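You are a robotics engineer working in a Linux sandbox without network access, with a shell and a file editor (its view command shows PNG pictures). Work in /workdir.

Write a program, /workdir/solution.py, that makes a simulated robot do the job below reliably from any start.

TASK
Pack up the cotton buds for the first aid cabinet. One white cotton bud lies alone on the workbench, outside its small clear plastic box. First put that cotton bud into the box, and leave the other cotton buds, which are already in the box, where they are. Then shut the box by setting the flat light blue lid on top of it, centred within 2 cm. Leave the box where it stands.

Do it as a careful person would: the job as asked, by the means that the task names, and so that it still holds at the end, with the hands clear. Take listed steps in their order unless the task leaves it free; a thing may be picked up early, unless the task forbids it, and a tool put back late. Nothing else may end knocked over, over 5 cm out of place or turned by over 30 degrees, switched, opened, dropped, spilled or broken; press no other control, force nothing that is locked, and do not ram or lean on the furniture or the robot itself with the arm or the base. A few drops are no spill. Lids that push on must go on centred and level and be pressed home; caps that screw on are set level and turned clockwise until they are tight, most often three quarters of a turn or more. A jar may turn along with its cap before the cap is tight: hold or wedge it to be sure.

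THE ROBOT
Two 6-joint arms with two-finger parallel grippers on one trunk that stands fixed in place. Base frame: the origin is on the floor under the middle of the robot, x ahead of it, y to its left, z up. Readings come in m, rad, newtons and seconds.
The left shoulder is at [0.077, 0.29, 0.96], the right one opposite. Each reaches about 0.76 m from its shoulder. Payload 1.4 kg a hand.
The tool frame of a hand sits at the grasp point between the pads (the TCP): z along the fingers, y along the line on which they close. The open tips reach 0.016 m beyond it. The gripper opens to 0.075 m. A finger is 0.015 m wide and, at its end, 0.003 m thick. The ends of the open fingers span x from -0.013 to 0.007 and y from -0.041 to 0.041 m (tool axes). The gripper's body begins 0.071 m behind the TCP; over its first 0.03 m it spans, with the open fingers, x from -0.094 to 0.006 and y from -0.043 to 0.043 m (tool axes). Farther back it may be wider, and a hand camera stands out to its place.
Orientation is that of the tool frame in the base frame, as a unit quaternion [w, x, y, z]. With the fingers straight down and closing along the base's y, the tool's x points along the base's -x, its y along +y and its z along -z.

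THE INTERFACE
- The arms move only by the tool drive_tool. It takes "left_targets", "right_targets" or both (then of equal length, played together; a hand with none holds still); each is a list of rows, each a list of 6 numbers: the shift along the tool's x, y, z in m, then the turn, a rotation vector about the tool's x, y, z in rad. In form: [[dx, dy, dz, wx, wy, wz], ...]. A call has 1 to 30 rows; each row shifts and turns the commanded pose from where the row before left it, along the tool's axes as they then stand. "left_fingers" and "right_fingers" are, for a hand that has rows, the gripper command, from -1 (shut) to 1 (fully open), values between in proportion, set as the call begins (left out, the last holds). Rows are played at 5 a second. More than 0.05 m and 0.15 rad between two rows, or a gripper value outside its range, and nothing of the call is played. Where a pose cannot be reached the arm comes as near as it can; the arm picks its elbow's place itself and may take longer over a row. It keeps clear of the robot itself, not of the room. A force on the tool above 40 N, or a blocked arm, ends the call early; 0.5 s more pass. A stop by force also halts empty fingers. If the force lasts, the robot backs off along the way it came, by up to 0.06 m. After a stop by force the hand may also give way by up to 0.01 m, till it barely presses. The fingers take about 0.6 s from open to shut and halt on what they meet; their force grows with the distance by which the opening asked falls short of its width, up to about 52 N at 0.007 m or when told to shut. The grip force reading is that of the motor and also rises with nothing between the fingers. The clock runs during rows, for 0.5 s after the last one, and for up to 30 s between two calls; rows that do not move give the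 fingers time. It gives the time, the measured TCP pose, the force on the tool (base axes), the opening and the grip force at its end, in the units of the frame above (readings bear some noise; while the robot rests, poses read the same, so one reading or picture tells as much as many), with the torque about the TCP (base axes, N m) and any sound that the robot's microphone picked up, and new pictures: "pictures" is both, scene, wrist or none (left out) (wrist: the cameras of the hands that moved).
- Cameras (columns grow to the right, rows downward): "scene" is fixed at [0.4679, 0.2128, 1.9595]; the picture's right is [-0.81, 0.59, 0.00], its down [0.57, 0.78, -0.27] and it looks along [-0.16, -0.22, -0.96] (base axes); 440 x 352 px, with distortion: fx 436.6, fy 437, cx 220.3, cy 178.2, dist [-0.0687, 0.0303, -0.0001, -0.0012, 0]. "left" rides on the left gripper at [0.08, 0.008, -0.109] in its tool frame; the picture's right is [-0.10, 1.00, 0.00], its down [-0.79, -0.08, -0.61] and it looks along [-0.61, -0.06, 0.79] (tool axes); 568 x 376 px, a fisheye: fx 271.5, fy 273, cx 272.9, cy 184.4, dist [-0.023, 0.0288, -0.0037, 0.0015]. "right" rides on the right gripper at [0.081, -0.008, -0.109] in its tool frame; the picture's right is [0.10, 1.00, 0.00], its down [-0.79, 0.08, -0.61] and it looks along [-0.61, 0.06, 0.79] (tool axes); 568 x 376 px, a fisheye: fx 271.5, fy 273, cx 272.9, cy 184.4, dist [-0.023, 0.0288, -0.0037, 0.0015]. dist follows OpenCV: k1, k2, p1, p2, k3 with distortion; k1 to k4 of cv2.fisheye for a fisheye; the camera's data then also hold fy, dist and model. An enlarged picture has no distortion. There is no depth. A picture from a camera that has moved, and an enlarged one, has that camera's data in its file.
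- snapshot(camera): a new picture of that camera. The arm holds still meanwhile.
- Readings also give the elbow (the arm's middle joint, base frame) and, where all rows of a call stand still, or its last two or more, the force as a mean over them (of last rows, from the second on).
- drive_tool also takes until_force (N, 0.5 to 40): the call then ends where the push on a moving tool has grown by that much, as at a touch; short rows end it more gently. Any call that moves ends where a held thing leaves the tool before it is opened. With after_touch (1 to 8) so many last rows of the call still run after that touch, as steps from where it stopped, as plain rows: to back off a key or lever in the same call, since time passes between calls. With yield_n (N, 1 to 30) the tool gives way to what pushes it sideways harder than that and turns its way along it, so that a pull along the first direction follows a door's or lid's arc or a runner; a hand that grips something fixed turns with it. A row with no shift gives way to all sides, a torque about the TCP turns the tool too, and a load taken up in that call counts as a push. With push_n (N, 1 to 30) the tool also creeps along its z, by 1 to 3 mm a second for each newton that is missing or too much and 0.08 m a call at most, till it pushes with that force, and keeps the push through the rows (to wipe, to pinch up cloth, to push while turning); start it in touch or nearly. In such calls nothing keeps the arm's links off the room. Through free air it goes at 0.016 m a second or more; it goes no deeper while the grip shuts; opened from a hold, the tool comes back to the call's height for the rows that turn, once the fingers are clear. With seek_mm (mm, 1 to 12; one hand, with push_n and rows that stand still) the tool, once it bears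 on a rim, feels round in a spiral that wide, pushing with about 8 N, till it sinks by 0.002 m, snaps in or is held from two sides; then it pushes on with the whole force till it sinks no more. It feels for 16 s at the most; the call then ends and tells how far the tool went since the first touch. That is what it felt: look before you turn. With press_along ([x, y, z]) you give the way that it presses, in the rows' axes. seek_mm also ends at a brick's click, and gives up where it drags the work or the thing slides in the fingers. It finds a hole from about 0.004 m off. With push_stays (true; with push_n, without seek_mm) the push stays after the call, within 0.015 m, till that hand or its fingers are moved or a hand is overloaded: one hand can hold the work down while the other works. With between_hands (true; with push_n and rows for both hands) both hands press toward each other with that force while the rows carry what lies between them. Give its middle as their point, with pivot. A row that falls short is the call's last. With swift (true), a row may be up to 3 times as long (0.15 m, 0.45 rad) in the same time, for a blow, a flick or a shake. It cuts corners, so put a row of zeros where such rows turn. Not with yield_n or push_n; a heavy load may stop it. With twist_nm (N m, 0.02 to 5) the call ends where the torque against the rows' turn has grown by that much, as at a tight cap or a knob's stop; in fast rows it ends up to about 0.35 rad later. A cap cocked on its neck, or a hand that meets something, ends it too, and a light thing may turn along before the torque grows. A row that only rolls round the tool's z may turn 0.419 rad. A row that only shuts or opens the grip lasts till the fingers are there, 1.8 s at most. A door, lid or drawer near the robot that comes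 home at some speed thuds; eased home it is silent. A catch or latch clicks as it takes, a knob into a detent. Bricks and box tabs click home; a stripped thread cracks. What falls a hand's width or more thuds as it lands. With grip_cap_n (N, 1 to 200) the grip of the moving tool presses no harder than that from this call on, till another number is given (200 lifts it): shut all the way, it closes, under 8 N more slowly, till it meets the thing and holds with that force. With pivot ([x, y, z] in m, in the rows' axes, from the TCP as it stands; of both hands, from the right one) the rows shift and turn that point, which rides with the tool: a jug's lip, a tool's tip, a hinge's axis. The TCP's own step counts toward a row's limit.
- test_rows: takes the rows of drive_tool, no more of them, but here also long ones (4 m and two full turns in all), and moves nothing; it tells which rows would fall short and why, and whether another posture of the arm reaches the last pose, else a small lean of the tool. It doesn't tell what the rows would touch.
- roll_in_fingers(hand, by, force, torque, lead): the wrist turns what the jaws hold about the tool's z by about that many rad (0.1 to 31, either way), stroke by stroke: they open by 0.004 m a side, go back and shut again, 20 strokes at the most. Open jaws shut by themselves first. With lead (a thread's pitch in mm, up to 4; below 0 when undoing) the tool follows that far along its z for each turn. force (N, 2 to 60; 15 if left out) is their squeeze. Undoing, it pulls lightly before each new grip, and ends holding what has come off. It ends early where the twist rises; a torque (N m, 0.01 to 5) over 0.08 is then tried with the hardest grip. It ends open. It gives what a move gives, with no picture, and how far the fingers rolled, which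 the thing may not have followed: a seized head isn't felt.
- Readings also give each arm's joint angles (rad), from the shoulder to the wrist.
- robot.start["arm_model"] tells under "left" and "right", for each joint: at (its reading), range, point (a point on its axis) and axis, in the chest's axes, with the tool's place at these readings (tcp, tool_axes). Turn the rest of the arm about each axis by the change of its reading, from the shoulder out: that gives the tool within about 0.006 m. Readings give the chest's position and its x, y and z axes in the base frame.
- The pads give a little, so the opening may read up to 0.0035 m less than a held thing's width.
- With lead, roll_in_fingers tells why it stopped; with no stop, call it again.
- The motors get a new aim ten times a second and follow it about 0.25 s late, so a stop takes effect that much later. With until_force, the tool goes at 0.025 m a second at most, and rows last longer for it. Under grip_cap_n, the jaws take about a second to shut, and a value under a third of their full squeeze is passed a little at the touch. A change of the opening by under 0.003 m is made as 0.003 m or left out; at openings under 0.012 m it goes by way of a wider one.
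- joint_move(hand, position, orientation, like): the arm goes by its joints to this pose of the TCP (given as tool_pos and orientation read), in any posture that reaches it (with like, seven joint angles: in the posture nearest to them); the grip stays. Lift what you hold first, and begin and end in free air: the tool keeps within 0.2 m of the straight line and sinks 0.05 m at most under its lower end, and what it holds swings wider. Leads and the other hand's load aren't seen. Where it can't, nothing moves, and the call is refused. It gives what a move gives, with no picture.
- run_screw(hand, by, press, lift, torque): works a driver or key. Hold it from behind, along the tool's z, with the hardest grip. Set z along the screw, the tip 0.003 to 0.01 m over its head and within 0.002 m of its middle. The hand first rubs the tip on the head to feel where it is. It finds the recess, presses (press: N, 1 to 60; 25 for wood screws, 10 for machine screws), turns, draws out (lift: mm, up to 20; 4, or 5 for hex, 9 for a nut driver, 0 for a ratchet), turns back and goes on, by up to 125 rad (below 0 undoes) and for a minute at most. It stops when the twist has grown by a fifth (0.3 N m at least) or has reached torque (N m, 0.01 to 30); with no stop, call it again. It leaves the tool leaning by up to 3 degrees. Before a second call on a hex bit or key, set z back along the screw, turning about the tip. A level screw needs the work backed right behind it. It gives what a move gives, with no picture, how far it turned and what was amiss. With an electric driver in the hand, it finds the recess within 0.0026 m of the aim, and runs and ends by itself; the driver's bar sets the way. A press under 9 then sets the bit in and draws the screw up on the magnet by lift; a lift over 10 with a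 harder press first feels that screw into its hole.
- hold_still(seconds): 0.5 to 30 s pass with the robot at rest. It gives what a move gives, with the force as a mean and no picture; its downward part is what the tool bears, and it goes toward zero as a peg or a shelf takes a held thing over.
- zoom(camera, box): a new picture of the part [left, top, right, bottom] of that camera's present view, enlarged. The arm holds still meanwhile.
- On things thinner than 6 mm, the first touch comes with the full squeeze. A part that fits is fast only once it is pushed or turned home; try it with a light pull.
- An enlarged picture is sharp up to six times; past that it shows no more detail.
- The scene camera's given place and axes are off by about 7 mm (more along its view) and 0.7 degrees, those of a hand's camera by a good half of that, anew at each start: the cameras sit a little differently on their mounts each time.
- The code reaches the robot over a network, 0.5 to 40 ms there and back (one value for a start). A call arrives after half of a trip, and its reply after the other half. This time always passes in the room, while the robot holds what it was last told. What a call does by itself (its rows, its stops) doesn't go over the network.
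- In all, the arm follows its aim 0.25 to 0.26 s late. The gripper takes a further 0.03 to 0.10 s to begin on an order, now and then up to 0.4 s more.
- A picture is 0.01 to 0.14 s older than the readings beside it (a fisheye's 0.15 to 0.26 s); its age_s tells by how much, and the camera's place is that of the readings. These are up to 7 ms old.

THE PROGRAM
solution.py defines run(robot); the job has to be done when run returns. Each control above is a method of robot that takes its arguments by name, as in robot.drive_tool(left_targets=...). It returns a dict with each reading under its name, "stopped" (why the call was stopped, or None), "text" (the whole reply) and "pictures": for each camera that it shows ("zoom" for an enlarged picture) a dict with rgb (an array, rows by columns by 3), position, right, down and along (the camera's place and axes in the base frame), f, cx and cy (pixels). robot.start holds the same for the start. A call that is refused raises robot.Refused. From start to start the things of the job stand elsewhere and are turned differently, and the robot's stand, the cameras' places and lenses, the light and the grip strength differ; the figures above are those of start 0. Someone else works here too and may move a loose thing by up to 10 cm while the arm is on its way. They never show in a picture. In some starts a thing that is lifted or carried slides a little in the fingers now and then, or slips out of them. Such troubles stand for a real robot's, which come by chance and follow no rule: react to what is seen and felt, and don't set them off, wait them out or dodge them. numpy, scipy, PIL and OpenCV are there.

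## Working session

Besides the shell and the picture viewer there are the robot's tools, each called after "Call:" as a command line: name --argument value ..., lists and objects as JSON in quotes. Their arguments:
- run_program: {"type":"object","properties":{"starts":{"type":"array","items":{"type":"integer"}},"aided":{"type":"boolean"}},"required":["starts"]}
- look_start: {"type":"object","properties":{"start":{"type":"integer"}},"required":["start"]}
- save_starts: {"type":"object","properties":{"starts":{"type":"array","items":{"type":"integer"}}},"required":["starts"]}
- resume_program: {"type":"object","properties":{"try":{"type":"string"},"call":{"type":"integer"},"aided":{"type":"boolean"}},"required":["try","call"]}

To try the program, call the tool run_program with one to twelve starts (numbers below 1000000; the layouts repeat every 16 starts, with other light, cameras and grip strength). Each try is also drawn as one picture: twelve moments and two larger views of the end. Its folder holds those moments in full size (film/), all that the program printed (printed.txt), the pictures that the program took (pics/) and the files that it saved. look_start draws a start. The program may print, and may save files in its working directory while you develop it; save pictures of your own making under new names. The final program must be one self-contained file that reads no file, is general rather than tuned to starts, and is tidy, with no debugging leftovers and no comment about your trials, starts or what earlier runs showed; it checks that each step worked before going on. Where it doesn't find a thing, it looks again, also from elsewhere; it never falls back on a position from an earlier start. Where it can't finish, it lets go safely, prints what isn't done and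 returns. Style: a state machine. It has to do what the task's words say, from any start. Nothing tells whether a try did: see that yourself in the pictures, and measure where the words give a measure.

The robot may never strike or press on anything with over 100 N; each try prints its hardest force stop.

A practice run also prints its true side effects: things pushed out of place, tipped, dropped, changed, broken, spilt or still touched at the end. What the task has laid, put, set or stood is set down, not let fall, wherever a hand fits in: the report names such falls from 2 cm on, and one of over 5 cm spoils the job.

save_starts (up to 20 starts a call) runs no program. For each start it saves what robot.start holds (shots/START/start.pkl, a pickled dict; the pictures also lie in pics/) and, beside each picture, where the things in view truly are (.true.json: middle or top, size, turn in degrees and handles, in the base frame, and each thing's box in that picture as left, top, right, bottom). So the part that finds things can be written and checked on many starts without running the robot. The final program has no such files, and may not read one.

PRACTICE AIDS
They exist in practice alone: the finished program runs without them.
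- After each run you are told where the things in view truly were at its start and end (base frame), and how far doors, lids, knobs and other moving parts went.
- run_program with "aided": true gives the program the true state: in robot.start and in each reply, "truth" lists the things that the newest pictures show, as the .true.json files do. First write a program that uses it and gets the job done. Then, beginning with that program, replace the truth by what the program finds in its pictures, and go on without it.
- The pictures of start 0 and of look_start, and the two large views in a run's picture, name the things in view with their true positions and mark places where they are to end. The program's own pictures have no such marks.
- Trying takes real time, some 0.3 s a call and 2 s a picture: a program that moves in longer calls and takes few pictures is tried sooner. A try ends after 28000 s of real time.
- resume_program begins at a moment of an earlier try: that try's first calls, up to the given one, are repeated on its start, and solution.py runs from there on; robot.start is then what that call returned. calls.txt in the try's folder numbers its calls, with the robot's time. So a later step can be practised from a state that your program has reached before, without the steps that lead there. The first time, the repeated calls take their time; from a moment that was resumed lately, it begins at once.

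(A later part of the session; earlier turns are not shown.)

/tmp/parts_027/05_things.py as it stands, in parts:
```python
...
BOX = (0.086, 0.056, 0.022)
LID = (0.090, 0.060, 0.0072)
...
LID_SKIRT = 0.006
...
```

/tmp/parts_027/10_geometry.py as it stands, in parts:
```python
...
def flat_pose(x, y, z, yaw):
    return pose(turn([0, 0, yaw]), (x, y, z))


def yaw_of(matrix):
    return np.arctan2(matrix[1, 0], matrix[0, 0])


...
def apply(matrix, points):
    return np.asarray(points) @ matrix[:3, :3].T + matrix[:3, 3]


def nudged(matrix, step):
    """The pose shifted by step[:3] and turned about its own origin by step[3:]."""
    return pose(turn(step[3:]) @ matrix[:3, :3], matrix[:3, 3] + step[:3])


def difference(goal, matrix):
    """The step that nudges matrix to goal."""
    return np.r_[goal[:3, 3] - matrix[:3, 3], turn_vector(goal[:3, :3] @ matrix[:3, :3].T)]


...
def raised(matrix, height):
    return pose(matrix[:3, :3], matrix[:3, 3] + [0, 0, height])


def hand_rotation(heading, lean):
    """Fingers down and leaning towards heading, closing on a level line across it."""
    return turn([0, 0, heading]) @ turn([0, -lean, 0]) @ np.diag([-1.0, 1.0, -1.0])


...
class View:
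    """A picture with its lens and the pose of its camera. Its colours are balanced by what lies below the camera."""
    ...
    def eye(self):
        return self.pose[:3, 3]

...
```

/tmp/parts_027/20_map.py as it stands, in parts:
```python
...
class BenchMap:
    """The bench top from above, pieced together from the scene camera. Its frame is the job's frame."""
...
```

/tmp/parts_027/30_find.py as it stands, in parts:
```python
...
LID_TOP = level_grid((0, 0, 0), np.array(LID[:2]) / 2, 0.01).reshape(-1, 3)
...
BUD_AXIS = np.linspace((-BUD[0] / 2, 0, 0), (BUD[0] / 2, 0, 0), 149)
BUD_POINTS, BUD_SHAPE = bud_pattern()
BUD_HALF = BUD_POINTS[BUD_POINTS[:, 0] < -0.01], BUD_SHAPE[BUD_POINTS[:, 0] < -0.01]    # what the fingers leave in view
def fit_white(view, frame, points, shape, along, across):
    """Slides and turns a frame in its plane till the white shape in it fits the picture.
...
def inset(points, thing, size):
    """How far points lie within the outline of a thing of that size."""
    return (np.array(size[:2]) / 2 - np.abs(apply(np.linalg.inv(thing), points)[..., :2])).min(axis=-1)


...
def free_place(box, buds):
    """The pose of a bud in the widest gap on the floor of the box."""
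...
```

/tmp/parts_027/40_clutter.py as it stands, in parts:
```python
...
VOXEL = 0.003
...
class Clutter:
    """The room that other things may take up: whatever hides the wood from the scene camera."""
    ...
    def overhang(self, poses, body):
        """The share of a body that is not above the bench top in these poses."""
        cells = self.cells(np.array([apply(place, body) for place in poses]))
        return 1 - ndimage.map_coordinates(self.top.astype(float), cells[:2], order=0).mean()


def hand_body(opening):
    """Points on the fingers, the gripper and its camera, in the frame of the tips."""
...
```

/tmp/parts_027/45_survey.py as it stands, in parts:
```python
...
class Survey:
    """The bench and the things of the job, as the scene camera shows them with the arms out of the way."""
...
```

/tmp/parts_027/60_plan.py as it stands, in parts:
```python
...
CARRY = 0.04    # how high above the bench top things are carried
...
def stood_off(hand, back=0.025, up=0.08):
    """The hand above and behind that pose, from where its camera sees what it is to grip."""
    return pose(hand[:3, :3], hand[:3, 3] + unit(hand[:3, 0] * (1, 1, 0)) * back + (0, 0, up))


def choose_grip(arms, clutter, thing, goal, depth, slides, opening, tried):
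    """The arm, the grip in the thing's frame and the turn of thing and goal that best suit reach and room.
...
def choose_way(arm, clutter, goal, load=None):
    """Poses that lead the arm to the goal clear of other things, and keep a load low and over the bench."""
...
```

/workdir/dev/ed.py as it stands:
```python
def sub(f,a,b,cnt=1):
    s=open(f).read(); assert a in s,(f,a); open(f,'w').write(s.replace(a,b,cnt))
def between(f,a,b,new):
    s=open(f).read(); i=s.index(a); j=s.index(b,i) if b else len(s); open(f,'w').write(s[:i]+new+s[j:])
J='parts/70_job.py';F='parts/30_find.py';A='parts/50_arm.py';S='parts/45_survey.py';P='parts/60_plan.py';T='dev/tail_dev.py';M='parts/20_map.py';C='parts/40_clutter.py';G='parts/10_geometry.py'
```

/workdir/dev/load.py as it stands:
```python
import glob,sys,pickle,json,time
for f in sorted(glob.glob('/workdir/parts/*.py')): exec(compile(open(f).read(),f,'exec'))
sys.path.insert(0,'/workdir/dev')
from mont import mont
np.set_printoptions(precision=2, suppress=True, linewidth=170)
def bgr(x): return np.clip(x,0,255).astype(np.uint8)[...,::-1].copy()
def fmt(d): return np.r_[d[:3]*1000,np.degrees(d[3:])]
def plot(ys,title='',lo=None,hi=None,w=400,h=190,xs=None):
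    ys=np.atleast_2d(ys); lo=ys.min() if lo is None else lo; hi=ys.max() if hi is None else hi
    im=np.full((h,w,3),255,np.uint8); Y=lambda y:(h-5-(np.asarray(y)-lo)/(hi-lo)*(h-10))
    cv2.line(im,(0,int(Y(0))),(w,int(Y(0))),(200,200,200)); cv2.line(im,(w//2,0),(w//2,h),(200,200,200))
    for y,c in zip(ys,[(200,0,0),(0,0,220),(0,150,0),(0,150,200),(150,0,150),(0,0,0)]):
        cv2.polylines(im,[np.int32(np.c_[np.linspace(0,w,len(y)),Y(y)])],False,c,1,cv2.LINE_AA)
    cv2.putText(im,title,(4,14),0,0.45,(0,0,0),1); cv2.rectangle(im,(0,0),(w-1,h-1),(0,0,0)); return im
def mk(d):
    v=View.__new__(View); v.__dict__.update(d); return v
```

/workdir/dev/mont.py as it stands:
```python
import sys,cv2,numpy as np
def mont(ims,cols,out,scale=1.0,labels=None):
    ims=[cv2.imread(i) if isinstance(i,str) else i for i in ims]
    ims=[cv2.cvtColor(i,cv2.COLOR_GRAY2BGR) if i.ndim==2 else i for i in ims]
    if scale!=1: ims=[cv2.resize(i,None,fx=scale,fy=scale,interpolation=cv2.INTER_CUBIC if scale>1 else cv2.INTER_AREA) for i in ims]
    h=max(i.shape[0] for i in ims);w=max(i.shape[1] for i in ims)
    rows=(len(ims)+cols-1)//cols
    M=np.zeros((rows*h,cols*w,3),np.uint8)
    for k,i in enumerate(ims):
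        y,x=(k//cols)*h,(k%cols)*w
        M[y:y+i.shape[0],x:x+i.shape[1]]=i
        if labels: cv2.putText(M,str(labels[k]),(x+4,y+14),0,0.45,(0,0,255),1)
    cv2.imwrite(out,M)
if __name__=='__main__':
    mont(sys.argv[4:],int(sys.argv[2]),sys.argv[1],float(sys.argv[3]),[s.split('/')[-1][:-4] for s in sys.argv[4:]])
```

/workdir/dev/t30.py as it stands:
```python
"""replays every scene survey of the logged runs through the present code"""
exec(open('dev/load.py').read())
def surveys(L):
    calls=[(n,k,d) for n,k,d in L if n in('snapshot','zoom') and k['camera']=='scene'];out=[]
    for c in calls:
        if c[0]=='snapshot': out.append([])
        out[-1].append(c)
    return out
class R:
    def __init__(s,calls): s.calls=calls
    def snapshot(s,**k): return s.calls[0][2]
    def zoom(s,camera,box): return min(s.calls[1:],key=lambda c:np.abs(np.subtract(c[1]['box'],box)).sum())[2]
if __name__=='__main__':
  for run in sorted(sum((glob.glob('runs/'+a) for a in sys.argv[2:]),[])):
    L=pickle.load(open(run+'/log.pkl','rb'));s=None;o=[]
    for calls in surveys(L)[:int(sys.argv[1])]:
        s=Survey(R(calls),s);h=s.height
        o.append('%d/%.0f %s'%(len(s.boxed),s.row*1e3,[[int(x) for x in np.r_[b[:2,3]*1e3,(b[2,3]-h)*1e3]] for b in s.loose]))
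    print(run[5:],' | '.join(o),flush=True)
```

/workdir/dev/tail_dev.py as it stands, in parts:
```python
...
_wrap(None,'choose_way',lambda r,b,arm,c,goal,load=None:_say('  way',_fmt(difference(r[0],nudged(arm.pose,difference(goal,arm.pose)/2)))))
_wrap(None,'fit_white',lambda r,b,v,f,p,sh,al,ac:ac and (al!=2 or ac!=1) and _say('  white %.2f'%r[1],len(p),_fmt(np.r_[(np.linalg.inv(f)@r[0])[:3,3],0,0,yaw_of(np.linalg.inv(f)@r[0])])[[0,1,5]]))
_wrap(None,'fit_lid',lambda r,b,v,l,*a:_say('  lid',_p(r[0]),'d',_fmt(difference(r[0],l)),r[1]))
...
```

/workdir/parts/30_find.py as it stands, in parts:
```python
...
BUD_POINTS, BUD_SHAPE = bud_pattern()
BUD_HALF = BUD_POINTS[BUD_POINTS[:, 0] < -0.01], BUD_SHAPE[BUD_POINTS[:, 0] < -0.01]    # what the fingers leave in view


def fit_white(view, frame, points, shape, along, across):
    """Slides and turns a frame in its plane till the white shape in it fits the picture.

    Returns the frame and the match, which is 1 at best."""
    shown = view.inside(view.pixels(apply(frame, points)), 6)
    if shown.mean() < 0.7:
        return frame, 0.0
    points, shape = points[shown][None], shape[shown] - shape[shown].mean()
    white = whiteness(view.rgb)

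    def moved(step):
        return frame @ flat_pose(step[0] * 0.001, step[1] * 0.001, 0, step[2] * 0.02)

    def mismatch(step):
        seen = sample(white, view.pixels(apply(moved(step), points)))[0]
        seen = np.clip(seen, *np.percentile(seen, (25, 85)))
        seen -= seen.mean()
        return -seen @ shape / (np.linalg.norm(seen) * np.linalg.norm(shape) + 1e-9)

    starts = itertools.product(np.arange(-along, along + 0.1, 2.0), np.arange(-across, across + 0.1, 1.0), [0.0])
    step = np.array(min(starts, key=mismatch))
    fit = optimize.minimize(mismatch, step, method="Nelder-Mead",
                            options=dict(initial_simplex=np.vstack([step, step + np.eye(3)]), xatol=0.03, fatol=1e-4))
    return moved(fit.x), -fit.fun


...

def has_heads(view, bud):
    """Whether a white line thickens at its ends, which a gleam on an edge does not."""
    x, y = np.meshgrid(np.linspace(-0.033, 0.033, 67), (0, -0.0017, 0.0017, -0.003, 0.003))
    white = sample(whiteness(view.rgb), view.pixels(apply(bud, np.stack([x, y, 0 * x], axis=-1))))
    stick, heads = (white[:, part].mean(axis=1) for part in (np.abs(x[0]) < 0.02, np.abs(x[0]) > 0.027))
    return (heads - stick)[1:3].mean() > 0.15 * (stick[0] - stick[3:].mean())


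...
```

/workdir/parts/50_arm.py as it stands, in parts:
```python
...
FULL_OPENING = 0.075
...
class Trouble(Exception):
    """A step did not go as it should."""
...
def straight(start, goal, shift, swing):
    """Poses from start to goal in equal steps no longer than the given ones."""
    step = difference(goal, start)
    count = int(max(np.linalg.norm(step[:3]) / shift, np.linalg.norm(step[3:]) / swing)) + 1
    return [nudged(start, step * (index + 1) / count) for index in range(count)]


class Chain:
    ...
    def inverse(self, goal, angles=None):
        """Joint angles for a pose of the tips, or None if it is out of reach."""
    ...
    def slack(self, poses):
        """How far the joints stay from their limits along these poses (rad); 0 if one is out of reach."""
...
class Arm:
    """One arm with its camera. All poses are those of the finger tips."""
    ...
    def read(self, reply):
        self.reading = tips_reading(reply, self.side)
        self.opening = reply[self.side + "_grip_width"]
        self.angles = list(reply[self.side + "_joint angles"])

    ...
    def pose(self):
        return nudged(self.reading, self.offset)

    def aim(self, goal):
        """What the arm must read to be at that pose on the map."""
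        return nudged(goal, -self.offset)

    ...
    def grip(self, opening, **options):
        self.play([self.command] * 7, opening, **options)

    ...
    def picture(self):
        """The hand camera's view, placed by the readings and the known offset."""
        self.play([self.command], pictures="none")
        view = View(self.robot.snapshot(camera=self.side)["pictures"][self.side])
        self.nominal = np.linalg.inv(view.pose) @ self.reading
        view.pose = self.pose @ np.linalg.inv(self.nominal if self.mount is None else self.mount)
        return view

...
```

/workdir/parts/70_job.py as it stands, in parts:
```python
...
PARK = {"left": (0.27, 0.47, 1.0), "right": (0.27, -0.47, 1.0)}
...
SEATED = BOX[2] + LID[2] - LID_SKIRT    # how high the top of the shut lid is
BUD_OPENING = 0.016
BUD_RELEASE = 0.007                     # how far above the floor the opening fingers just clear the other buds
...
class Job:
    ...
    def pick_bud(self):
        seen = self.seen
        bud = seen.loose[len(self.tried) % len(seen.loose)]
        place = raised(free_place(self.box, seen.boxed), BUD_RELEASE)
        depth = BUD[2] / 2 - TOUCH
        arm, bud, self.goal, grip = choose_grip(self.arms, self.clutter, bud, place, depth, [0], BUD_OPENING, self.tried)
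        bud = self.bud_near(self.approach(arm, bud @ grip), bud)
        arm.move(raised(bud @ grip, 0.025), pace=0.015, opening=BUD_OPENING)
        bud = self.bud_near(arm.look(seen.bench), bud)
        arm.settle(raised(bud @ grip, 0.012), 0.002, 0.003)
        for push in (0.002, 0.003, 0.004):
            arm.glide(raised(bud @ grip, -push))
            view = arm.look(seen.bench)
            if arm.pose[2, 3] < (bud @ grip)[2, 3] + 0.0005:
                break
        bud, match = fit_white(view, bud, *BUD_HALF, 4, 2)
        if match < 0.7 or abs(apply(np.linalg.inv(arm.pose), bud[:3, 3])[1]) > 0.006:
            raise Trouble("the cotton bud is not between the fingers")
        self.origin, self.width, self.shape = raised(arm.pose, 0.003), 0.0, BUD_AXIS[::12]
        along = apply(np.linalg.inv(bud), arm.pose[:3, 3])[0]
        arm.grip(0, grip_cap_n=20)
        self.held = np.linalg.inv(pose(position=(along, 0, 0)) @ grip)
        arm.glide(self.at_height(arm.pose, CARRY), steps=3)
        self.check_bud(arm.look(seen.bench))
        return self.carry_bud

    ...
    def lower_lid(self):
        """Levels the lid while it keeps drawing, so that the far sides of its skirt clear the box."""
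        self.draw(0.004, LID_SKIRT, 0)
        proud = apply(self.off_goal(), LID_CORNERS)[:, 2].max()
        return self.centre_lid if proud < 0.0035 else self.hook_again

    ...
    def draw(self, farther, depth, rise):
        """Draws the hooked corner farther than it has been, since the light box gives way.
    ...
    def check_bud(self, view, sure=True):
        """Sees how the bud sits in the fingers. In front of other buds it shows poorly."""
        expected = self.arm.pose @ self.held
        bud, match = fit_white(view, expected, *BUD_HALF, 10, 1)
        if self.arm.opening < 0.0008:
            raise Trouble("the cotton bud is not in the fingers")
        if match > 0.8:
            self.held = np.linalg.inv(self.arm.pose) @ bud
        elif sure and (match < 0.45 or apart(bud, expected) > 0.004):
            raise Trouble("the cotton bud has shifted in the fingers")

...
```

View /tmp/a.png

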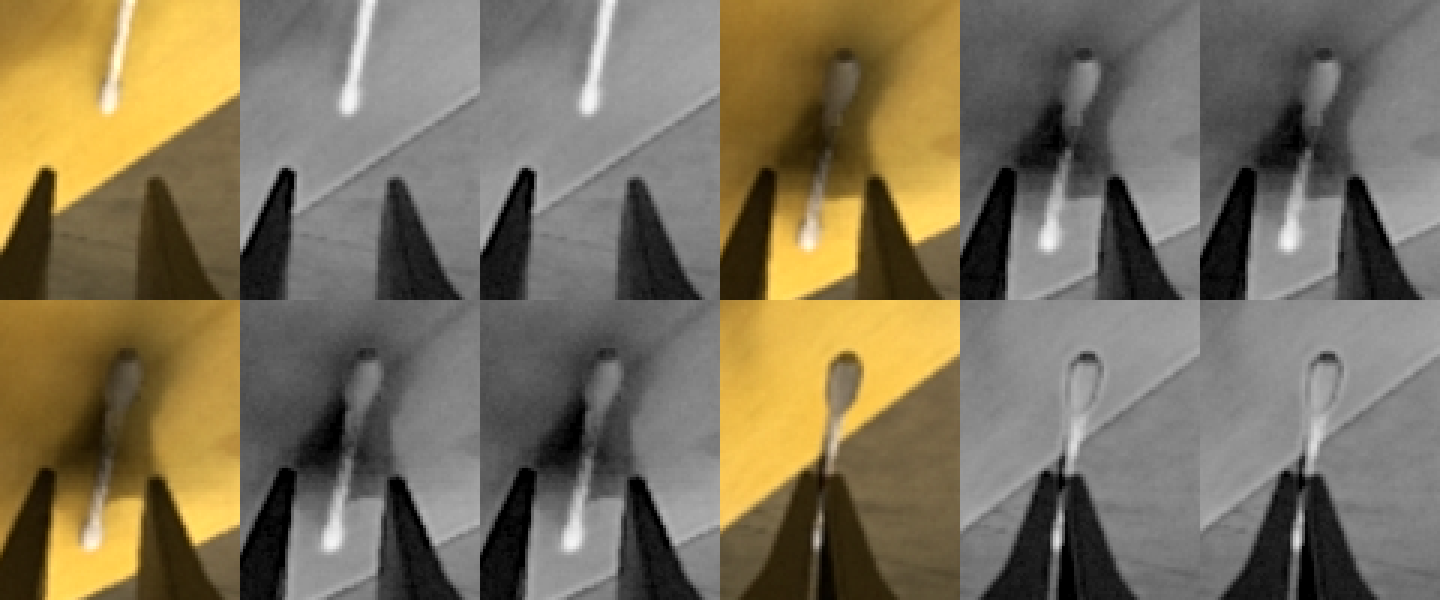

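```bash
cd /workdir && cat > dev/t55.py <<'EOF'
exec(open('dev/load.py').read())
items=[]
for run in sorted(glob.glob('runs/01[7-9]*')+glob.glob('runs/0[23]*')):
    L=pickle.load(open(run+'/log.pkl','rb'));n=-1
    hs=[float(l.split(' h ')[1].split()[0]) for l in open(run+'/out.txt') if '   h ' in l]
    if not hs: continue
    for name,k,d in L:
        if name!='note': n+=1
        if name=='drive_tool': rep=d
        if name=='snapshot' and k['camera']!='scene': snap=(k['camera'],d['pictures'][k['camera']],n)
        if name=='note' and k['tag']=='view':
            w=rep[snap[0]+'_grip_width'];z=d[2][2,3]-hs[-1]
            if 0.0008<w<0.004 or (0.012<w<0.02 and z<0.004):
                v=View(snap[1],d[1]);v.pose=d[0];v.rgb=v.rgb.astype(np.float16)
                items.append((run[5:],snap[2],w,z,v.__dict__,d[2]))
pickle.dump(items,open('/tmp/inhand.pkl','wb'));print(len(items))
EOF
python dev/t55.py; cat > dev/t56.py <<'EOF'
exec(open('dev/load.py').read())
items=pickle.load(open('/tmp/inhand.pkl','rb'))
base=whiteness
def mk2(k): return lambda rgb: base(rgb)-k*np.log(rgb.max(axis=-1)+25)
res=[]
for run,n,w,z,vd,hand in items:
    v=mk(vd);v.rgb=v.rgb.astype(np.float32)
    bud=flat_pose(*hand[:2,3],hand[2,3]+0.001,yaw_of(hand)+np.pi);r=[]
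    for k in (0,0.4,0.7,1.0):
        whiteness=mk2(k)
        b,m=fit_white(v,bud,*BUD_HALF,10,1 if w<0.01 else 5);r.append([m,*(np.linalg.inv(bud)@b)[:2,3]*1e3,np.degrees(yaw_of(np.linalg.inv(bud)@b))])
    res.append(r)
res=np.array(res);pickle.dump(res,open('/tmp/res.pkl','wb'))
w=np.array([i[2] for i in items]);z=np.array([i[3] for i in items])
for name,m in (('low',w>0.01),('carried',(w<0.01)&(z>0.035)),('in box',(w<0.01)&(z<0.035))):
    print(name,m.sum());print(np.percentile(np.c_[res[m,:,0],res[m][:,[0,2],0].max(axis=1)],(2,10,25,50,90),axis=0))
    g=m&(res[:,0,0]>0.85)
    for j in (1,2,3): print('  diff',np.median(res[g,j,1:]-res[g,0,1:],axis=0),np.percentile(np.abs(res[g,j,1:]-res[g,0,1:]),95,axis=0))
EOF
time python dev/t56.py
```

```text
Traceback (most recent call last):
  File "/workdir/dev/t55.py", line 4, in <module>
    L=pickle.load(open(run+'/log.pkl','rb'));n=-1
                  ~~~~^^^^^^^^^^^^^^^^^^^^^
FileNotFoundError: [Errno 2] No such file or directory: 'runs/024_start1017/log.pkl'
Traceback (most recent call last):
  File "/workdir/dev/t56.py", line 2, in <module>
    items=pickle.load(open('/tmp/inhand.pkl','rb'))
                      ~~~~^^^^^^^^^^^^^^^^^^^^^^^^
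FileNotFoundError: [Errno 2] No such file or directory: '/tmp/inhand.pkl'

real	0m0.487s
user	0m0.636s
sys	0m0.052s
```

```bash
cd /workdir && sed -i "s#^    L=pickle.load(open(run+'/log.pkl','rb'));n=-1#    if not glob.glob(run+'/log.pkl'): continue\n    L=pickle.load(open(run+'/log.pkl','rb'));n=-1#" dev/t55.py && python dev/t55.py && time python dev/t56.py
```

```text
323
low 69
[[0.74 0.87 0.93 0.95 0.93]
 [0.85 0.93 0.97 0.97 0.97]
 [0.92 0.97 0.98 0.97 0.98]
 [0.94 0.97 0.98 0.98 0.98]
 [0.96 0.98 0.99 0.98 0.99]]
  diff [-0.16 -0.03 -0.14] [0.34 0.14 0.43]
  diff [-0.25 -0.05 -0.32] [0.53 0.21 0.71]
  diff [-0.35 -0.09 -0.49] [0.77 0.36 1.1 ]
carried 108
[[0.36 0.45 0.49 0.54 0.49]
 [0.52 0.56 0.59 0.58 0.59]
 [0.63 0.69 0.67 0.66 0.69]
 [0.8  0.91 0.95 0.96 0.95]
 [0.98 0.98 0.98 0.98 0.98]]
  diff [-0.19  0.   -0.1 ] [0.43 0.32 0.54]
  diff [-0.38  0.02 -0.19] [0.8  0.42 0.74]
  diff [-0.53  0.02 -0.22] [1.33 0.5  0.91]
in box 146
[[0.49 0.51 0.52 0.54 0.52]
 [0.57 0.6  0.61 0.59 0.61]
 [0.69 0.7  0.69 0.67 0.7 ]
 [0.78 0.78 0.77 0.74 0.79]
 [0.94 0.95 0.93 0.9  0.95]]
  diff [-0.03 -0.03 -0.08] [0.29 0.13 0.33]
  diff [-0.08 -0.06 -0.17] [0.46 0.23 0.5 ]
  diff [-0.04 -0.14 -0.38] [0.62 0.36 0.77]
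real	0m55.758s
user	0m53.322s
sys	0m2.583s
```

```bash
cd /workdir && python - <<'EOF'
exec(open('dev/ed.py').read())
sub(F,'''def fit_white(view, frame, points, shape, along, across):
    """Slides and turns a frame in its plane till the white shape in it fits the picture.

    Returns the frame and the match, which is 1 at best."""''','''def fit_white(view, frame, points, shape, along, across, shade=0.0):
    """Slides and turns a frame in its plane till the white shape in it fits the picture.

    With shade, brightness counts that much less. Returns the frame and the match, which is 1 at best."""''')
sub(F,"    white = whiteness(view.rgb)\n\n    def moved","    white = whiteness(view.rgb) - shade * np.log(view.rgb.max(axis=-1) + 25)\n\n    def moved")
sub(F,'''def has_heads(''','''def fit_near_half(view, bud, along, across):
    """The same for a bud between the fingers, which shade it and leave one half in view."""
    half = BUD_POINTS[:, 0] < -0.01
    return fit_white(view, bud, BUD_POINTS[half], BUD_SHAPE[half], along, across, 0.6)


def has_heads(''')
s=open(F).read();i=s.index('BUD_HALF =');j=s.index('\n',i);open(F,'w').write(s[:i]+s[j+1:])
sub(J,"fit_white(view, bud, *BUD_HALF, 4, 2)","fit_near_half(view, bud, 4, 2)")
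sub(J,"fit_white(view, expected, *BUD_HALF, 10, 1)","fit_near_half(view, expected, 10, 1)")
sub(J,"self.draw(0.004, LID_SKIRT, 0)","self.draw(0.003, LID_SKIRT, 0)")
sub(T,"lambda r,b,v,f,p,sh,al,ac:","lambda r,b,v,f,p,sh,al,ac,*_:")
EOF
cat > dev/t57.py <<'EOF'
"""stores the first survey of one run per layout, with the true things"""
exec(open('dev/t30.py').read().split("if __name__")[0])
import re
got={}
for run in sorted(glob.glob('runs/0[1-3]*'),reverse=True):
    if not glob.glob(run+'/log.pkl'): continue
    lay=int(run.split('start')[1])%16
    if len(got.get(lay,[]))>=2 or any(g['start']==run.split('start')[1] for g in got.get(lay,[])): continue
    L=pickle.load(open(run+'/log.pkl','rb'))
    if len(L[0])!=3: continue
    S=surveys(L)
    if not S or 'truth' not in S[0][0][2] or len(S[0])<8: continue
    try: s=Survey(R(S[0]),None)
    except Exception as e: print(run,e);continue
    if s.box is None or s.lid is None: continue
    things={}
    for n,k,d in L:
        if isinstance(d,dict) and 'truth' in d:
            t=d['truth'];t=t if isinstance(t,list) else t['things']
            for x in t:
                if x['name']=='cotton bud': continue
                key=x['name'] if x['name'] in('cotton bud box','cotton bud box lid') else (x['name'],round(x['centre'][0],2),round(x['centre'][1],2))
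                things.setdefault(key,x)
    start={k:v for k,v in L[0][2].items() if k not in('pictures','truth')}
    b=s.bench;bb=BenchMap.__new__(BenchMap);bb.height,bb.eye,bb.wood,bb.points=b.height,b.eye,b.wood,b.points[:1,:1].copy()
    got.setdefault(lay,[]).append(dict(start=run.split('start')[1],robot=start,bench=bb.__dict__,box=s.box,lid=s.lid,loose=s.loose,boxed=s.boxed,things=list(things.values())))
    print(lay,run,len(things),flush=True)
pickle.dump(got,open('/tmp/plans.pkl','wb'))
EOF
time python dev/t57.py | tail -40
```

```text
7 runs/030_start3015 22
6 runs/030_start3014 14
4 runs/030_start3012 13
11 runs/027_start3019 13
5 runs/027_start3013 12
2 runs/027_start3010 13
13 runs/027_start1021 20
3 runs/026_start3011 14
0 runs/026_start3008 13
14 runs/026_start1022 15
9 runs/026_start1017 13
15 runs/023_start1023 14
12 runs/023_start1020 14
11 runs/023_start1019 14
10 runs/023_start1018 13
1 runs/023_start1009 15
7 runs/018_start1015 16
6 runs/018_start1014 13
4 runs/018_start1012 13
2 runs/018_start1010 13
0 runs/018_start1008 13
15 runs/017_start15 22
14 runs/017_start14 15
13 runs/017_start13 13
12 runs/017_start12 15
5 runs/016_start5 12
9 runs/015_start105 11
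8 runs/015_start104 11
3 runs/014_start3 12
10 runs/014_start10 12
1 runs/014_start1 18
8 runs/013_start8 13
real	2m24.088s
user	2m34.047s
sys	0m3.062s
```

```bash
cd /workdir && python - <<'EOF'
import pickle,numpy as np
g=pickle.load(open('/tmp/plans.pkl','rb'))
allt={}
for lay,v in g.items():
    for s in v:
        box=[t for t in s['things'] if t['name']=='cotton bud box'][0]
        for t in s['things']:
            rel=np.round((np.array(t['centre'])-[*box['centre'][:2],0.78])*1e3).astype(int)
            if t['name']=='cotton bud box lid': print(lay,s['start'],'box',box['centre'][:2],'lid rel',rel[:2],end=' | ');continue
            allt.setdefault((t['name'],round(rel[0],-1),round(rel[1],-1)),(t.get('size'),t.get('yaw'),t.get('foot_top_z'),{k:v for k,v in t.items() if k not in('name','centre','size','yaw','foot_top_z','box','tilt')}))
    print()
for k,v in sorted(allt.items(),key=lambda kv:np.hypot(kv[0][1],kv[0][2]))[:16]: print(k,v)
EOF
cat dev/mont.py >/dev/null; python -c "
import cv2
im=cv2.imread('/workdir/runs/027_start3019/film.png');print(im.shape)"
```

```text
7 3015 box [0.38, -0.12] lid rel [ 73 119] | 7 1015 box [0.38, -0.12] lid rel [ 73 119] | 
6 3014 box [0.43, -0.12] lid rel [107 180] | 6 1014 box [0.43, -0.12] lid rel [107 180] | 
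4 3012 box [0.43, -0.07] lid rel [ 85 127] | 4 1012 box [0.43, -0.07] lid rel [ 85 127] | 
11 3019 box [0.43, -0.12] lid rel [130 119] | 11 1019 box [0.43, -0.12] lid rel [130 119] | 
5 3013 box [0.43, -0.07] lid rel [ 25 120] | 5 5 box [0.43, -0.07] lid rel [ 25 120] | 
2 3010 box [0.43, -0.12] lid rel [136 160] | 2 1010 box [0.43, -0.12] lid rel [136 160] | 
13 1021 box [0.43, -0.12] lid rel [ 93 219] | 13 13 box [0.43, -0.12] lid rel [ 93 219] | 
3 3011 box [0.43, -0.07] lid rel [ 83 137] | 3 3 box [0.43, -0.07] lid rel [ 83 137] | 
0 3008 box [0.43, -0.12] lid rel [ 39 114] | 0 1008 box [0.43, -0.12] lid rel [ 39 114] | 
14 1022 box [0.38, -0.12] lid rel [110 188] | 14 14 box [0.38, -0.12] lid rel [110 188] | 
9 1017 box [0.43, -0.12] lid rel [ 75 160] | 9 105 box [0.43, -0.12] lid rel [ 75 160] | 
15 1023 box [0.43, -0.12] lid rel [ 27 127] | 15 15 box [0.43, -0.12] lid rel [ 27 127] | 
12 1020 box [0.43, -0.07] lid rel [111 186] | 12 12 box [0.43, -0.07] lid rel [111 186] | 
10 1018 box [0.43, -0.12] lid rel [ 98 166] | 10 10 box [0.43, -0.12] lid rel [ 98 166] | 
1 1009 box [0.38, -0.12] lid rel [113 139] | 1 1 box [0.38, -0.12] lid rel [113 139] | 
8 104 box [0.43, -0.12] lid rel [105 174] | 8 8 box [0.43, -0.12] lid rel [105 174] | 
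('cotton bud box', np.int64(0), np.int64(0)) ([0.086, 0.056, 0.022], -90.0, [0.78, 0.802], {})
('bandage roll', np.int64(60), np.int64(40)) (None, None, None, {'corners': [[0.517, -0.102, 0.806], [0.518, -0.059, 0.8], [0.47, -0.058, 0.801], [0.469, -0.1, 0.806]], 'top_z': 0.825})
('bandage roll', np.int64(70), np.int64(20)) (None, None, None, {'corners': [[0.524, -0.09, 0.8], [0.478, -0.079, 0.801], [0.468, -0.12, 0.806], [0.514, -0.132, 0.806]], 'top_z': 0.825})
('bandage roll', np.int64(70), np.int64(40)) (None, None, None, {'corners': [[0.522, -0.1, 0.806], [0.52, -0.056, 0.8], [0.472, -0.058, 0.8], [0.476, -0.103, 0.802]], 'top_z': 0.825})
('bandage roll', np.int64(90), np.int64(50)) (None, None, None, {'corners': [[0.488, -0.06, 0.802], [0.457, -0.049, 0.79], [0.446, -0.079, 0.796], [0.476, -0.09, 0.79]], 'top_z': 0.83})
('bandage roll', np.int64(110), np.int64(-20)) (None, None, None, {'corners': [[0.511, -0.131, 0.823], [0.483, -0.116, 0.79], [0.471, -0.142, 0.79], [0.497, -0.154, 0.802]], 'top_z': 0.83})
('bandage roll', np.int64(100), np.int64(60)) (None, None, None, {'corners': [[0.502, -0.069, 0.802], [0.488, -0.039, 0.821], [0.459, -0.052, 0.79], [0.472, -0.081, 0.79]], 'top_z': 0.83})
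('lid', np.int64(220), np.int64(40)) ([0.044, 0.044, 0.018], -90.0, [0.861, 0.879], {})
('pill bottle', np.int64(220), np.int64(40)) ([0.052, 0.052, 0.096], -90.0, [0.78, 0.876], {})
('antiseptic tube', np.int64(240), np.int64(130)) ([0.04, 0.026, 0.112], -90.0, [0.78, 0.892], {})
('wax applicator', np.int64(60), np.int64(290)) ([0.056, 0.056, 0.054], -90.0, [0.78, 0.834], {})
('box of gauze pads', np.int64(220), np.int64(230)) ([0.072, 0.026, 0.105], -96.0, [0.78, 0.885], {})
('box of gauze pads', np.int64(240), np.int64(340)) ([0.072, 0.026, 0.105], -82.0, [0.78, 0.885], {})
('wax tin', np.int64(90), np.int64(420)) ([0.096, 0.096, 0.034], -90.0, [0.78, 0.814], {})
('brass screw', np.int64(220), np.int64(480)) ([0.007, 0.006, 0.02], 176.0, [0.781, 0.791], {})
('brass screw', np.int64(250), np.int64(480)) ([0.007, 0.006, 0.02], 142.0, [0.781, 0.791], {})
(1000, 1280, 3)
```

View /workdir/runs/027_start3019/film.png

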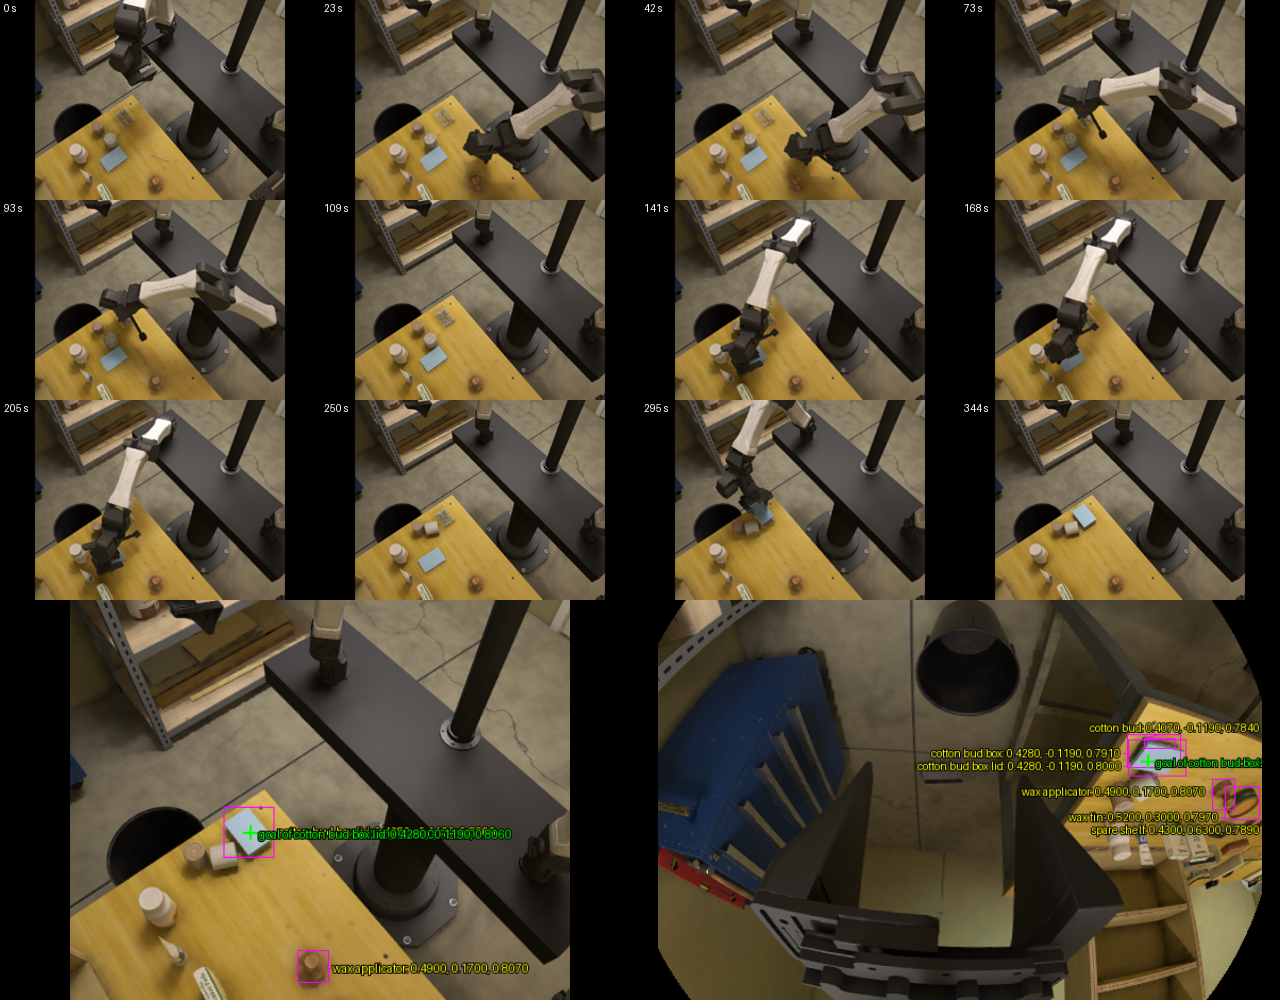

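```bash
cd /workdir && cat > dev/t58.py <<'EOF'
"""true clearances of planned grips and ways. usage: t58.py real|random N"""
exec(open('dev/load.py').read())
import os
if os.environ.get('PATCH'): exec(open(os.environ['PATCH']).read())
got=pickle.load(open('/tmp/plans.pkl','rb'))
CYL=[(100,60,23,50),(110,-15,23,50),(220,40,26,99),(60,290,28,54),(90,420,48,34),(240,130,20,112)]
BLK=[(220,230,13,36,105),(240,340,13,36,105)]
def gap(pts,box):
    p=(pts-box[:3,3])*1e3;d=[]
    for x,y,r,h in CYL:
        a=np.hypot(p[...,0]-x,p[...,1]-y)-r;b=p[...,2]-h;d.append((np.hypot(a.clip(0),b.clip(0))+np.minimum(np.maximum(a,b),0)).min())
    for x,y,u,v,h in BLK:
        q=np.stack([abs(p[...,0]-x)-u,abs(p[...,1]-y)-v,p[...,2]-h],-1);d.append((np.linalg.norm(q.clip(0),axis=-1)+np.minimum(q.max(-1),0)).min())
    return min(d)
def dense(opening):
    pts=[]
    for back in np.arange(0,0.072,0.004):
        outer=opening/2+np.interp(back,(0,0.02,0.07),(0.003,0.006,0.028))
        pts+=itertools.product(np.linspace(-0.011-1.3*back,0.115*back,4+int(back/0.004)),(-outer,outer),[-back])
    return np.vstack([pts,hand_body(opening)])
def sweep(poses,body,box):
    ps=[poses[0]]
    for g in poses[1:]: ps+=straight(ps[-1],g,0.004,0.04)
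    return gap(np.array([apply(p,body) for p in ps]),box)
class Rb: pass
def trial(s,lid,clutter,what='lid'):
    r=Rb();r.start=s['robot'];arms=[Arm(r,side) for side in PARK];box=s['box'];h=box[2,3]
    for a in arms: a.reading=pose(hand_rotation(0,0.3),PARK[a.side])
    arms[0].mount=np.eye(4)
    at=lambda p,z:raised(p,h+z-p[2,3]);op=globals().get('LID_OPENING',FULL_OPENING)
    try:
        if what=='lid': arm,lid,goal,grip=choose_grip(arms,clutter,lid,raised(box,SEATED),LID[2]-0.002,np.arange(-0.032,0.033,0.008),op,[])
        else: op=BUD_OPENING;arm,lid,goal,grip=choose_grip(arms,clutter,lid,raised(free_place(box,s['boxed']),BUD_RELEASE),0.001,[0],op,[])
        pick,place=lid@grip,goal@grip;arm.opening=0.075
        g0=sweep([arm.pose,*choose_way(arm,clutter,stood_off(pick))],dense(0.075),box)
        g1=sweep([stood_off(pick),raised(pick,0.025),pick],dense(op),box)
        arm.reading=at(pick,CARRY);arm.opening=0.058 if what=='lid' else 0.002;load=apply(np.linalg.inv(grip),LID_TOP-(0,0,LID[2]) if what=='lid' else BUD_AXIS[::12])
        t=time.time();way=choose_way(arm,clutter,at(place,CARRY),load);t=time.time()-t
        g2=sweep([arm.pose,*way],np.vstack([dense(arm.opening),load]),box)
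        g3=sweep([at(place,CARRY),place,at(place,0.05),at(stood_off(place),0.09)],dense(op),box)
    except Trouble as e: return None,str(e)
    el=[arm.chain.inverse(p)[2] for p in (pick,place)]
    ln=np.linalg.norm(np.diff([p[:3,3] for p in (arm.pose,*way)],axis=0),axis=1).sum()
    top=max(p[2,3] for p in way)-h
    return (g0,g1,g2,g3,*el,ln*1e3,top*1e3,t),'%s yaw %4.0f>%4.0f lean %2.0f slide %3.0f'%(arm.side[0],np.degrees(yaw_of(lid)),np.degrees(yaw_of(goal)),np.degrees(np.arcsin(-grip[2,0])),grip[0,3]*1e3)
def setup(s):
    b=BenchMap.__new__(BenchMap);b.__dict__.update(s['bench']);return Clutter(b,s['box'],s['lid'])
if __name__=='__main__':
  rng=np.random.default_rng(1);res=[];mode=sys.argv[1]
  for lay in sorted(got):
    for s in got[lay][:2 if mode=='real' and lay in(4,7,11) else 1]:
        c=setup(s);box=s['box']
        for i in range(1 if mode=='real' else int(sys.argv[2])):
            lid=s['lid']
            while mode!='real':
                if mode=='random': lid=flat_pose(box[0,3]+rng.uniform(0.02,0.14),box[1,3]+rng.uniform(0.11,0.225),lid[2,3],0)
                elif mode=='moved':
                    a=rng.uniform(0,6.28);lid=flat_pose(*(s['lid'][:2,3]+rng.uniform(.04,.1)*np.array([np.cos(a),np.sin(a)])),lid[2,3],rng.uniform(-.5,.5))
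                else:
                    a=rng.uniform(0,6.28);b=s['loose'][0] if s['loose'] else nudged(box,np.array([-.01,.22,0.002,0,0,0]));lid=flat_pose(*(b[:2,3]+rng.uniform(.04,.1)*np.array([np.cos(a),np.sin(a)])),b[2,3],-1.05+rng.uniform(-.5,.5))
                    pts=apply(lid,BUD_AXIS)
                    if gap(pts,box)>10 and inset(pts,box,BOX).max()<-0.01 and lid[0,3]>box[0,3]-0.07: break
                    continue
                pts=apply(lid,LID_TOP)
                if gap(pts,box)>(5 if mode=='random' else 10) and inset(pts,box,BOX).max()<-0.01: break
            g,txt=trial(s,lid,c,'bud' if mode=='bud' else 'lid')
            if g is not None: res.append(g)
            if mode=='real' or g is None or min(g[:4])<6 or min(g[4:6])<0.7: print(lay,s['start'],((lid-box)[:2,3]*1e3).round(),txt,'' if g is None else 'gaps %3.0f %3.0f %3.0f %3.0f elbow %.2f %.2f len %.0f top %.0f cpu %.1f'%g,flush=True)
  print(np.percentile(res,(0,5,25,50,100),axis=0))
EOF
time python dev/t58.py real
```

```text
0 3008 [ 39. 114.] l yaw   -0> -90 lean 35 slide -24 gaps  88  38   4  20 elbow 1.61 1.19 len 104 top 40 cpu 0.1
1 1009 [114. 138.] l yaw   -0> -90 lean 30 slide -32 gaps  47   5  -3  22 elbow 1.56 1.43 len 195 top 40 cpu 0.1
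2 3010 [136. 160.] l yaw   -0> -90 lean 35 slide -16 gaps  49  18   9  21 elbow 1.29 1.19 len 235 top 40 cpu 0.1
3 3011 [ 83. 138.] l yaw    0> -90 lean 35 slide -16 gaps  54  10   8  21 elbow 1.66 1.40 len 196 top 40 cpu 0.1
4 3012 [ 86. 127.] l yaw   -0> -90 lean 35 slide -32 gaps  59   8  11  21 elbow 1.72 1.48 len 177 top 40 cpu 0.1
4 1012 [ 85. 127.] l yaw   -0> -90 lean 35 slide -32 gaps  59   9  12  21 elbow 1.67 1.42 len 177 top 40 cpu 0.1
5 3013 [ 25. 121.] l yaw    0> -90 lean 30 slide   0 gaps  79  24  17  28 elbow 1.69 1.22 len 128 top 40 cpu 0.1
6 3014 [108. 180.] l yaw   -0> -90 lean 35 slide -16 gaps  47  18   6  21 elbow 1.53 1.19 len 208 top 40 cpu 0.1
7 3015 [ 73. 119.] l yaw    0> -90 lean 30 slide -32 gaps  65  10  -5  22 elbow 1.68 1.47 len 169 top 40 cpu 0.1
7 1015 [ 72. 121.] l yaw    1> -89 lean 30 slide -32 gaps  66  11   8  23 elbow 1.64 1.42 len 169 top 40 cpu 0.1
8 104 [107. 175.] l yaw   -0> -90 lean 35 slide -16 gaps  41  23   4  21 elbow 1.53 1.21 len 204 top 40 cpu 0.1
9 1017 [ 77. 160.] l yaw   -1> -91 lean 35 slide  -8 gaps  51  30  11  22 elbow 1.60 1.17 len 191 top 40 cpu 0.1
10 1018 [100. 166.] l yaw   -0> -90 lean 35 slide -32 gaps  50  36  20  21 elbow 1.56 1.21 len 204 top 40 cpu 0.1
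11 3019 [131. 119.] r yaw   -0>  90 lean 35 slide  32 gaps  37  -0   7  29 elbow 0.78 1.81 len 264 top 40 cpu 0.1
11 1019 [132. 116.] r yaw   -1>  89 lean 35 slide  24 gaps  34  -5   4  29 elbow 0.73 1.78 len 288 top 40 cpu 0.1
12 1020 [112. 186.] l yaw   -0> -90 lean 35 slide   8 gaps  50  12  13  27 elbow 1.52 1.28 len 244 top 40 cpu 0.1
13 1021 [ 95. 219.] l yaw   -0> -90 lean 35 slide  24 gaps  33  -7  13  35 elbow 1.48 0.88 len 275 top 40 cpu 0.2
14 1022 [110. 188.] l yaw   -0> -90 lean 30 slide   0 gaps  48  11  12  28 elbow 1.61 1.30 len 235 top 40 cpu 0.2
15 1023 [ 27. 127.] l yaw    0> -90 lean 35 slide  -8 gaps  87  37  15  22 elbow 1.64 1.09 len 124 top 40 cpu 0.1
[[ 33.02  -6.75  -5.07  20.32   0.73   0.88 104.43  40.     0.11]
 [ 33.95  -5.24  -3.61  20.6    0.77   1.07 121.63  40.     0.11]
 [ 46.66   8.42   4.93  20.82   1.53   1.19 173.15  40.     0.11]
 [ 50.03  10.87   9.36  21.81   1.6    1.28 196.35  40.     0.12]
 [ 87.61  38.14  19.92  34.53   1.72   1.81 287.63  40.     0.19]]
real	0m31.642s
user	0m30.700s
sys	0m1.103s
```

```bash
cd /workdir && cat > /tmp/p1.py <<'EOF'
W=float(os.environ.get('W',0.04));SC=float(os.environ.get('SC',0.005))
def _risk(self, poses, body, scale):
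    cells = self.cells(np.array([apply(place, body) for place in poses]))
    gaps = ndimage.map_coordinates(self.gaps, cells, order=1, cval=1.0, mode="nearest")
    return (np.exp(-gaps / scale - np.maximum(cells[2], 0) * VOXEL / 0.06)).sum(axis=1).mean()
def choose_way(arm, clutter, goal, load=None):
    body = hand_body(arm.opening) if load is None else np.vstack([hand_body(arm.opening), load])
    whole = difference(goal, arm.pose)
    aside = (-0.1, -0.05, 0, 0.05, 0.1)
    options = []
    for x, y, z, share in itertools.product(aside, aside, (0, 0.05), (0, 0.5, 1)):
        via = nudged(arm.pose, np.r_[whole[:3] / 2 + (x, y, z), whole[3:] * share])
        poses = straight(arm.pose, via, 0.02, 0.2) + straight(via, goal, 0.02, 0.2)
        length = np.linalg.norm(np.diff([arm.pose[:3, 3], via[:3, 3], goal[:3, 3]], axis=0), axis=1).sum()
        cost = length + 0.02 * abs(share - 0.5) + W * len(poses) * _risk(clutter,poses, body,SC)
        if load is not None:
            cost += 6 * z + clutter.overhang(poses, load)
        options.append((cost, via, poses))
    for _, via, poses in sorted(options, key=lambda option: option[0]):
        if arm.chain.slack([arm.aim(hand) for hand in poses[::2] + [goal]]) > 0.12:
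            return via, goal
    raise Trouble(f"the {arm.side} arm finds no way")
EOF
(W=0.3 PATCH=/tmp/p1.py python dev/t58.py real > /tmp/o1.txt &  W=0.1 SC=0.008 PATCH=/tmp/p1.py python dev/t58.py real > /tmp/o2.txt; wait); paste <(cut -c1-8 /tmp/o1.txt) <(grep -o "gaps.*top [0-9]*" /tmp/o1.txt | sed 's/elbow.*len/len/') <(grep -o "gaps.*top [0-9]*" /tmp/o2.txt| sed 's/elbow.*len/len/') | head -19
```

```text
0 3008 [	gaps  88  38   5  20 len 168 top 90	gaps  88  38   5  20 len 168 top 90
1 1009 [	gaps  47   5  23  22 len 275 top 90	gaps  47   5  23  22 len 275 top 90
2 3010 [	gaps  49  18  20  21 len 255 top 90	gaps  49  18  21  21 len 307 top 90
3 3011 [	gaps  54  10  22  21 len 221 top 90	gaps  54  10   9  21 len 221 top 90
4 3012 [	gaps  59   8  14  21 len 204 top 90	gaps  59   8  14  21 len 263 top 90
4 1012 [	gaps  59   9  14  21 len 204 top 90	gaps  59   9  14  21 len 263 top 90
5 3013 [	gaps  79  24  17  28 len 159 top 90	gaps  79  24  17  28 len 159 top 90
6 3014 [	gaps  47  18  15  21 len 232 top 90	gaps  47  18  15  21 len 232 top 90
7 3015 [	gaps  65  10   6  22 len 258 top 90	gaps  65  10   6  22 len 258 top 90
7 1015 [	gaps  66  11   8  23 len 258 top 90	gaps  66  11   8  23 len 258 top 90
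8 104 [1	gaps  45  23  31  21 len 251 top 90	gaps  49  23  13  21 len 228 top 90
9 1017 [	gaps  56  30  13  22 len 217 top 90	gaps  56  30  13  22 len 217 top 90
10 1018 	gaps  54  36  24  21 len 228 top 90	gaps  59  36  24  21 len 228 top 90
11 3019 	gaps  37  -0   7  29 len 283 top 90	gaps  37  -0   7  29 len 307 top 90
11 1019 	gaps  34  -5   4  29 len 280 top 90	gaps  34  -5   4  29 len 305 top 90
12 1020 	gaps  52  12  20  27 len 265 top 90	gaps  52  12  14  27 len 303 top 90
13 1021 	gaps  33  -7  13  35 len 297 top 90	gaps  33  -7  13  35 len 345 top 90
14 1022 	gaps  48  11  20  28 len 256 top 90	gaps  48  11  29  28 len 303 top 90
15 1023 	gaps  87  37  23  22 len 186 top 90	gaps  87  37  20  22 len 199 top 90
```

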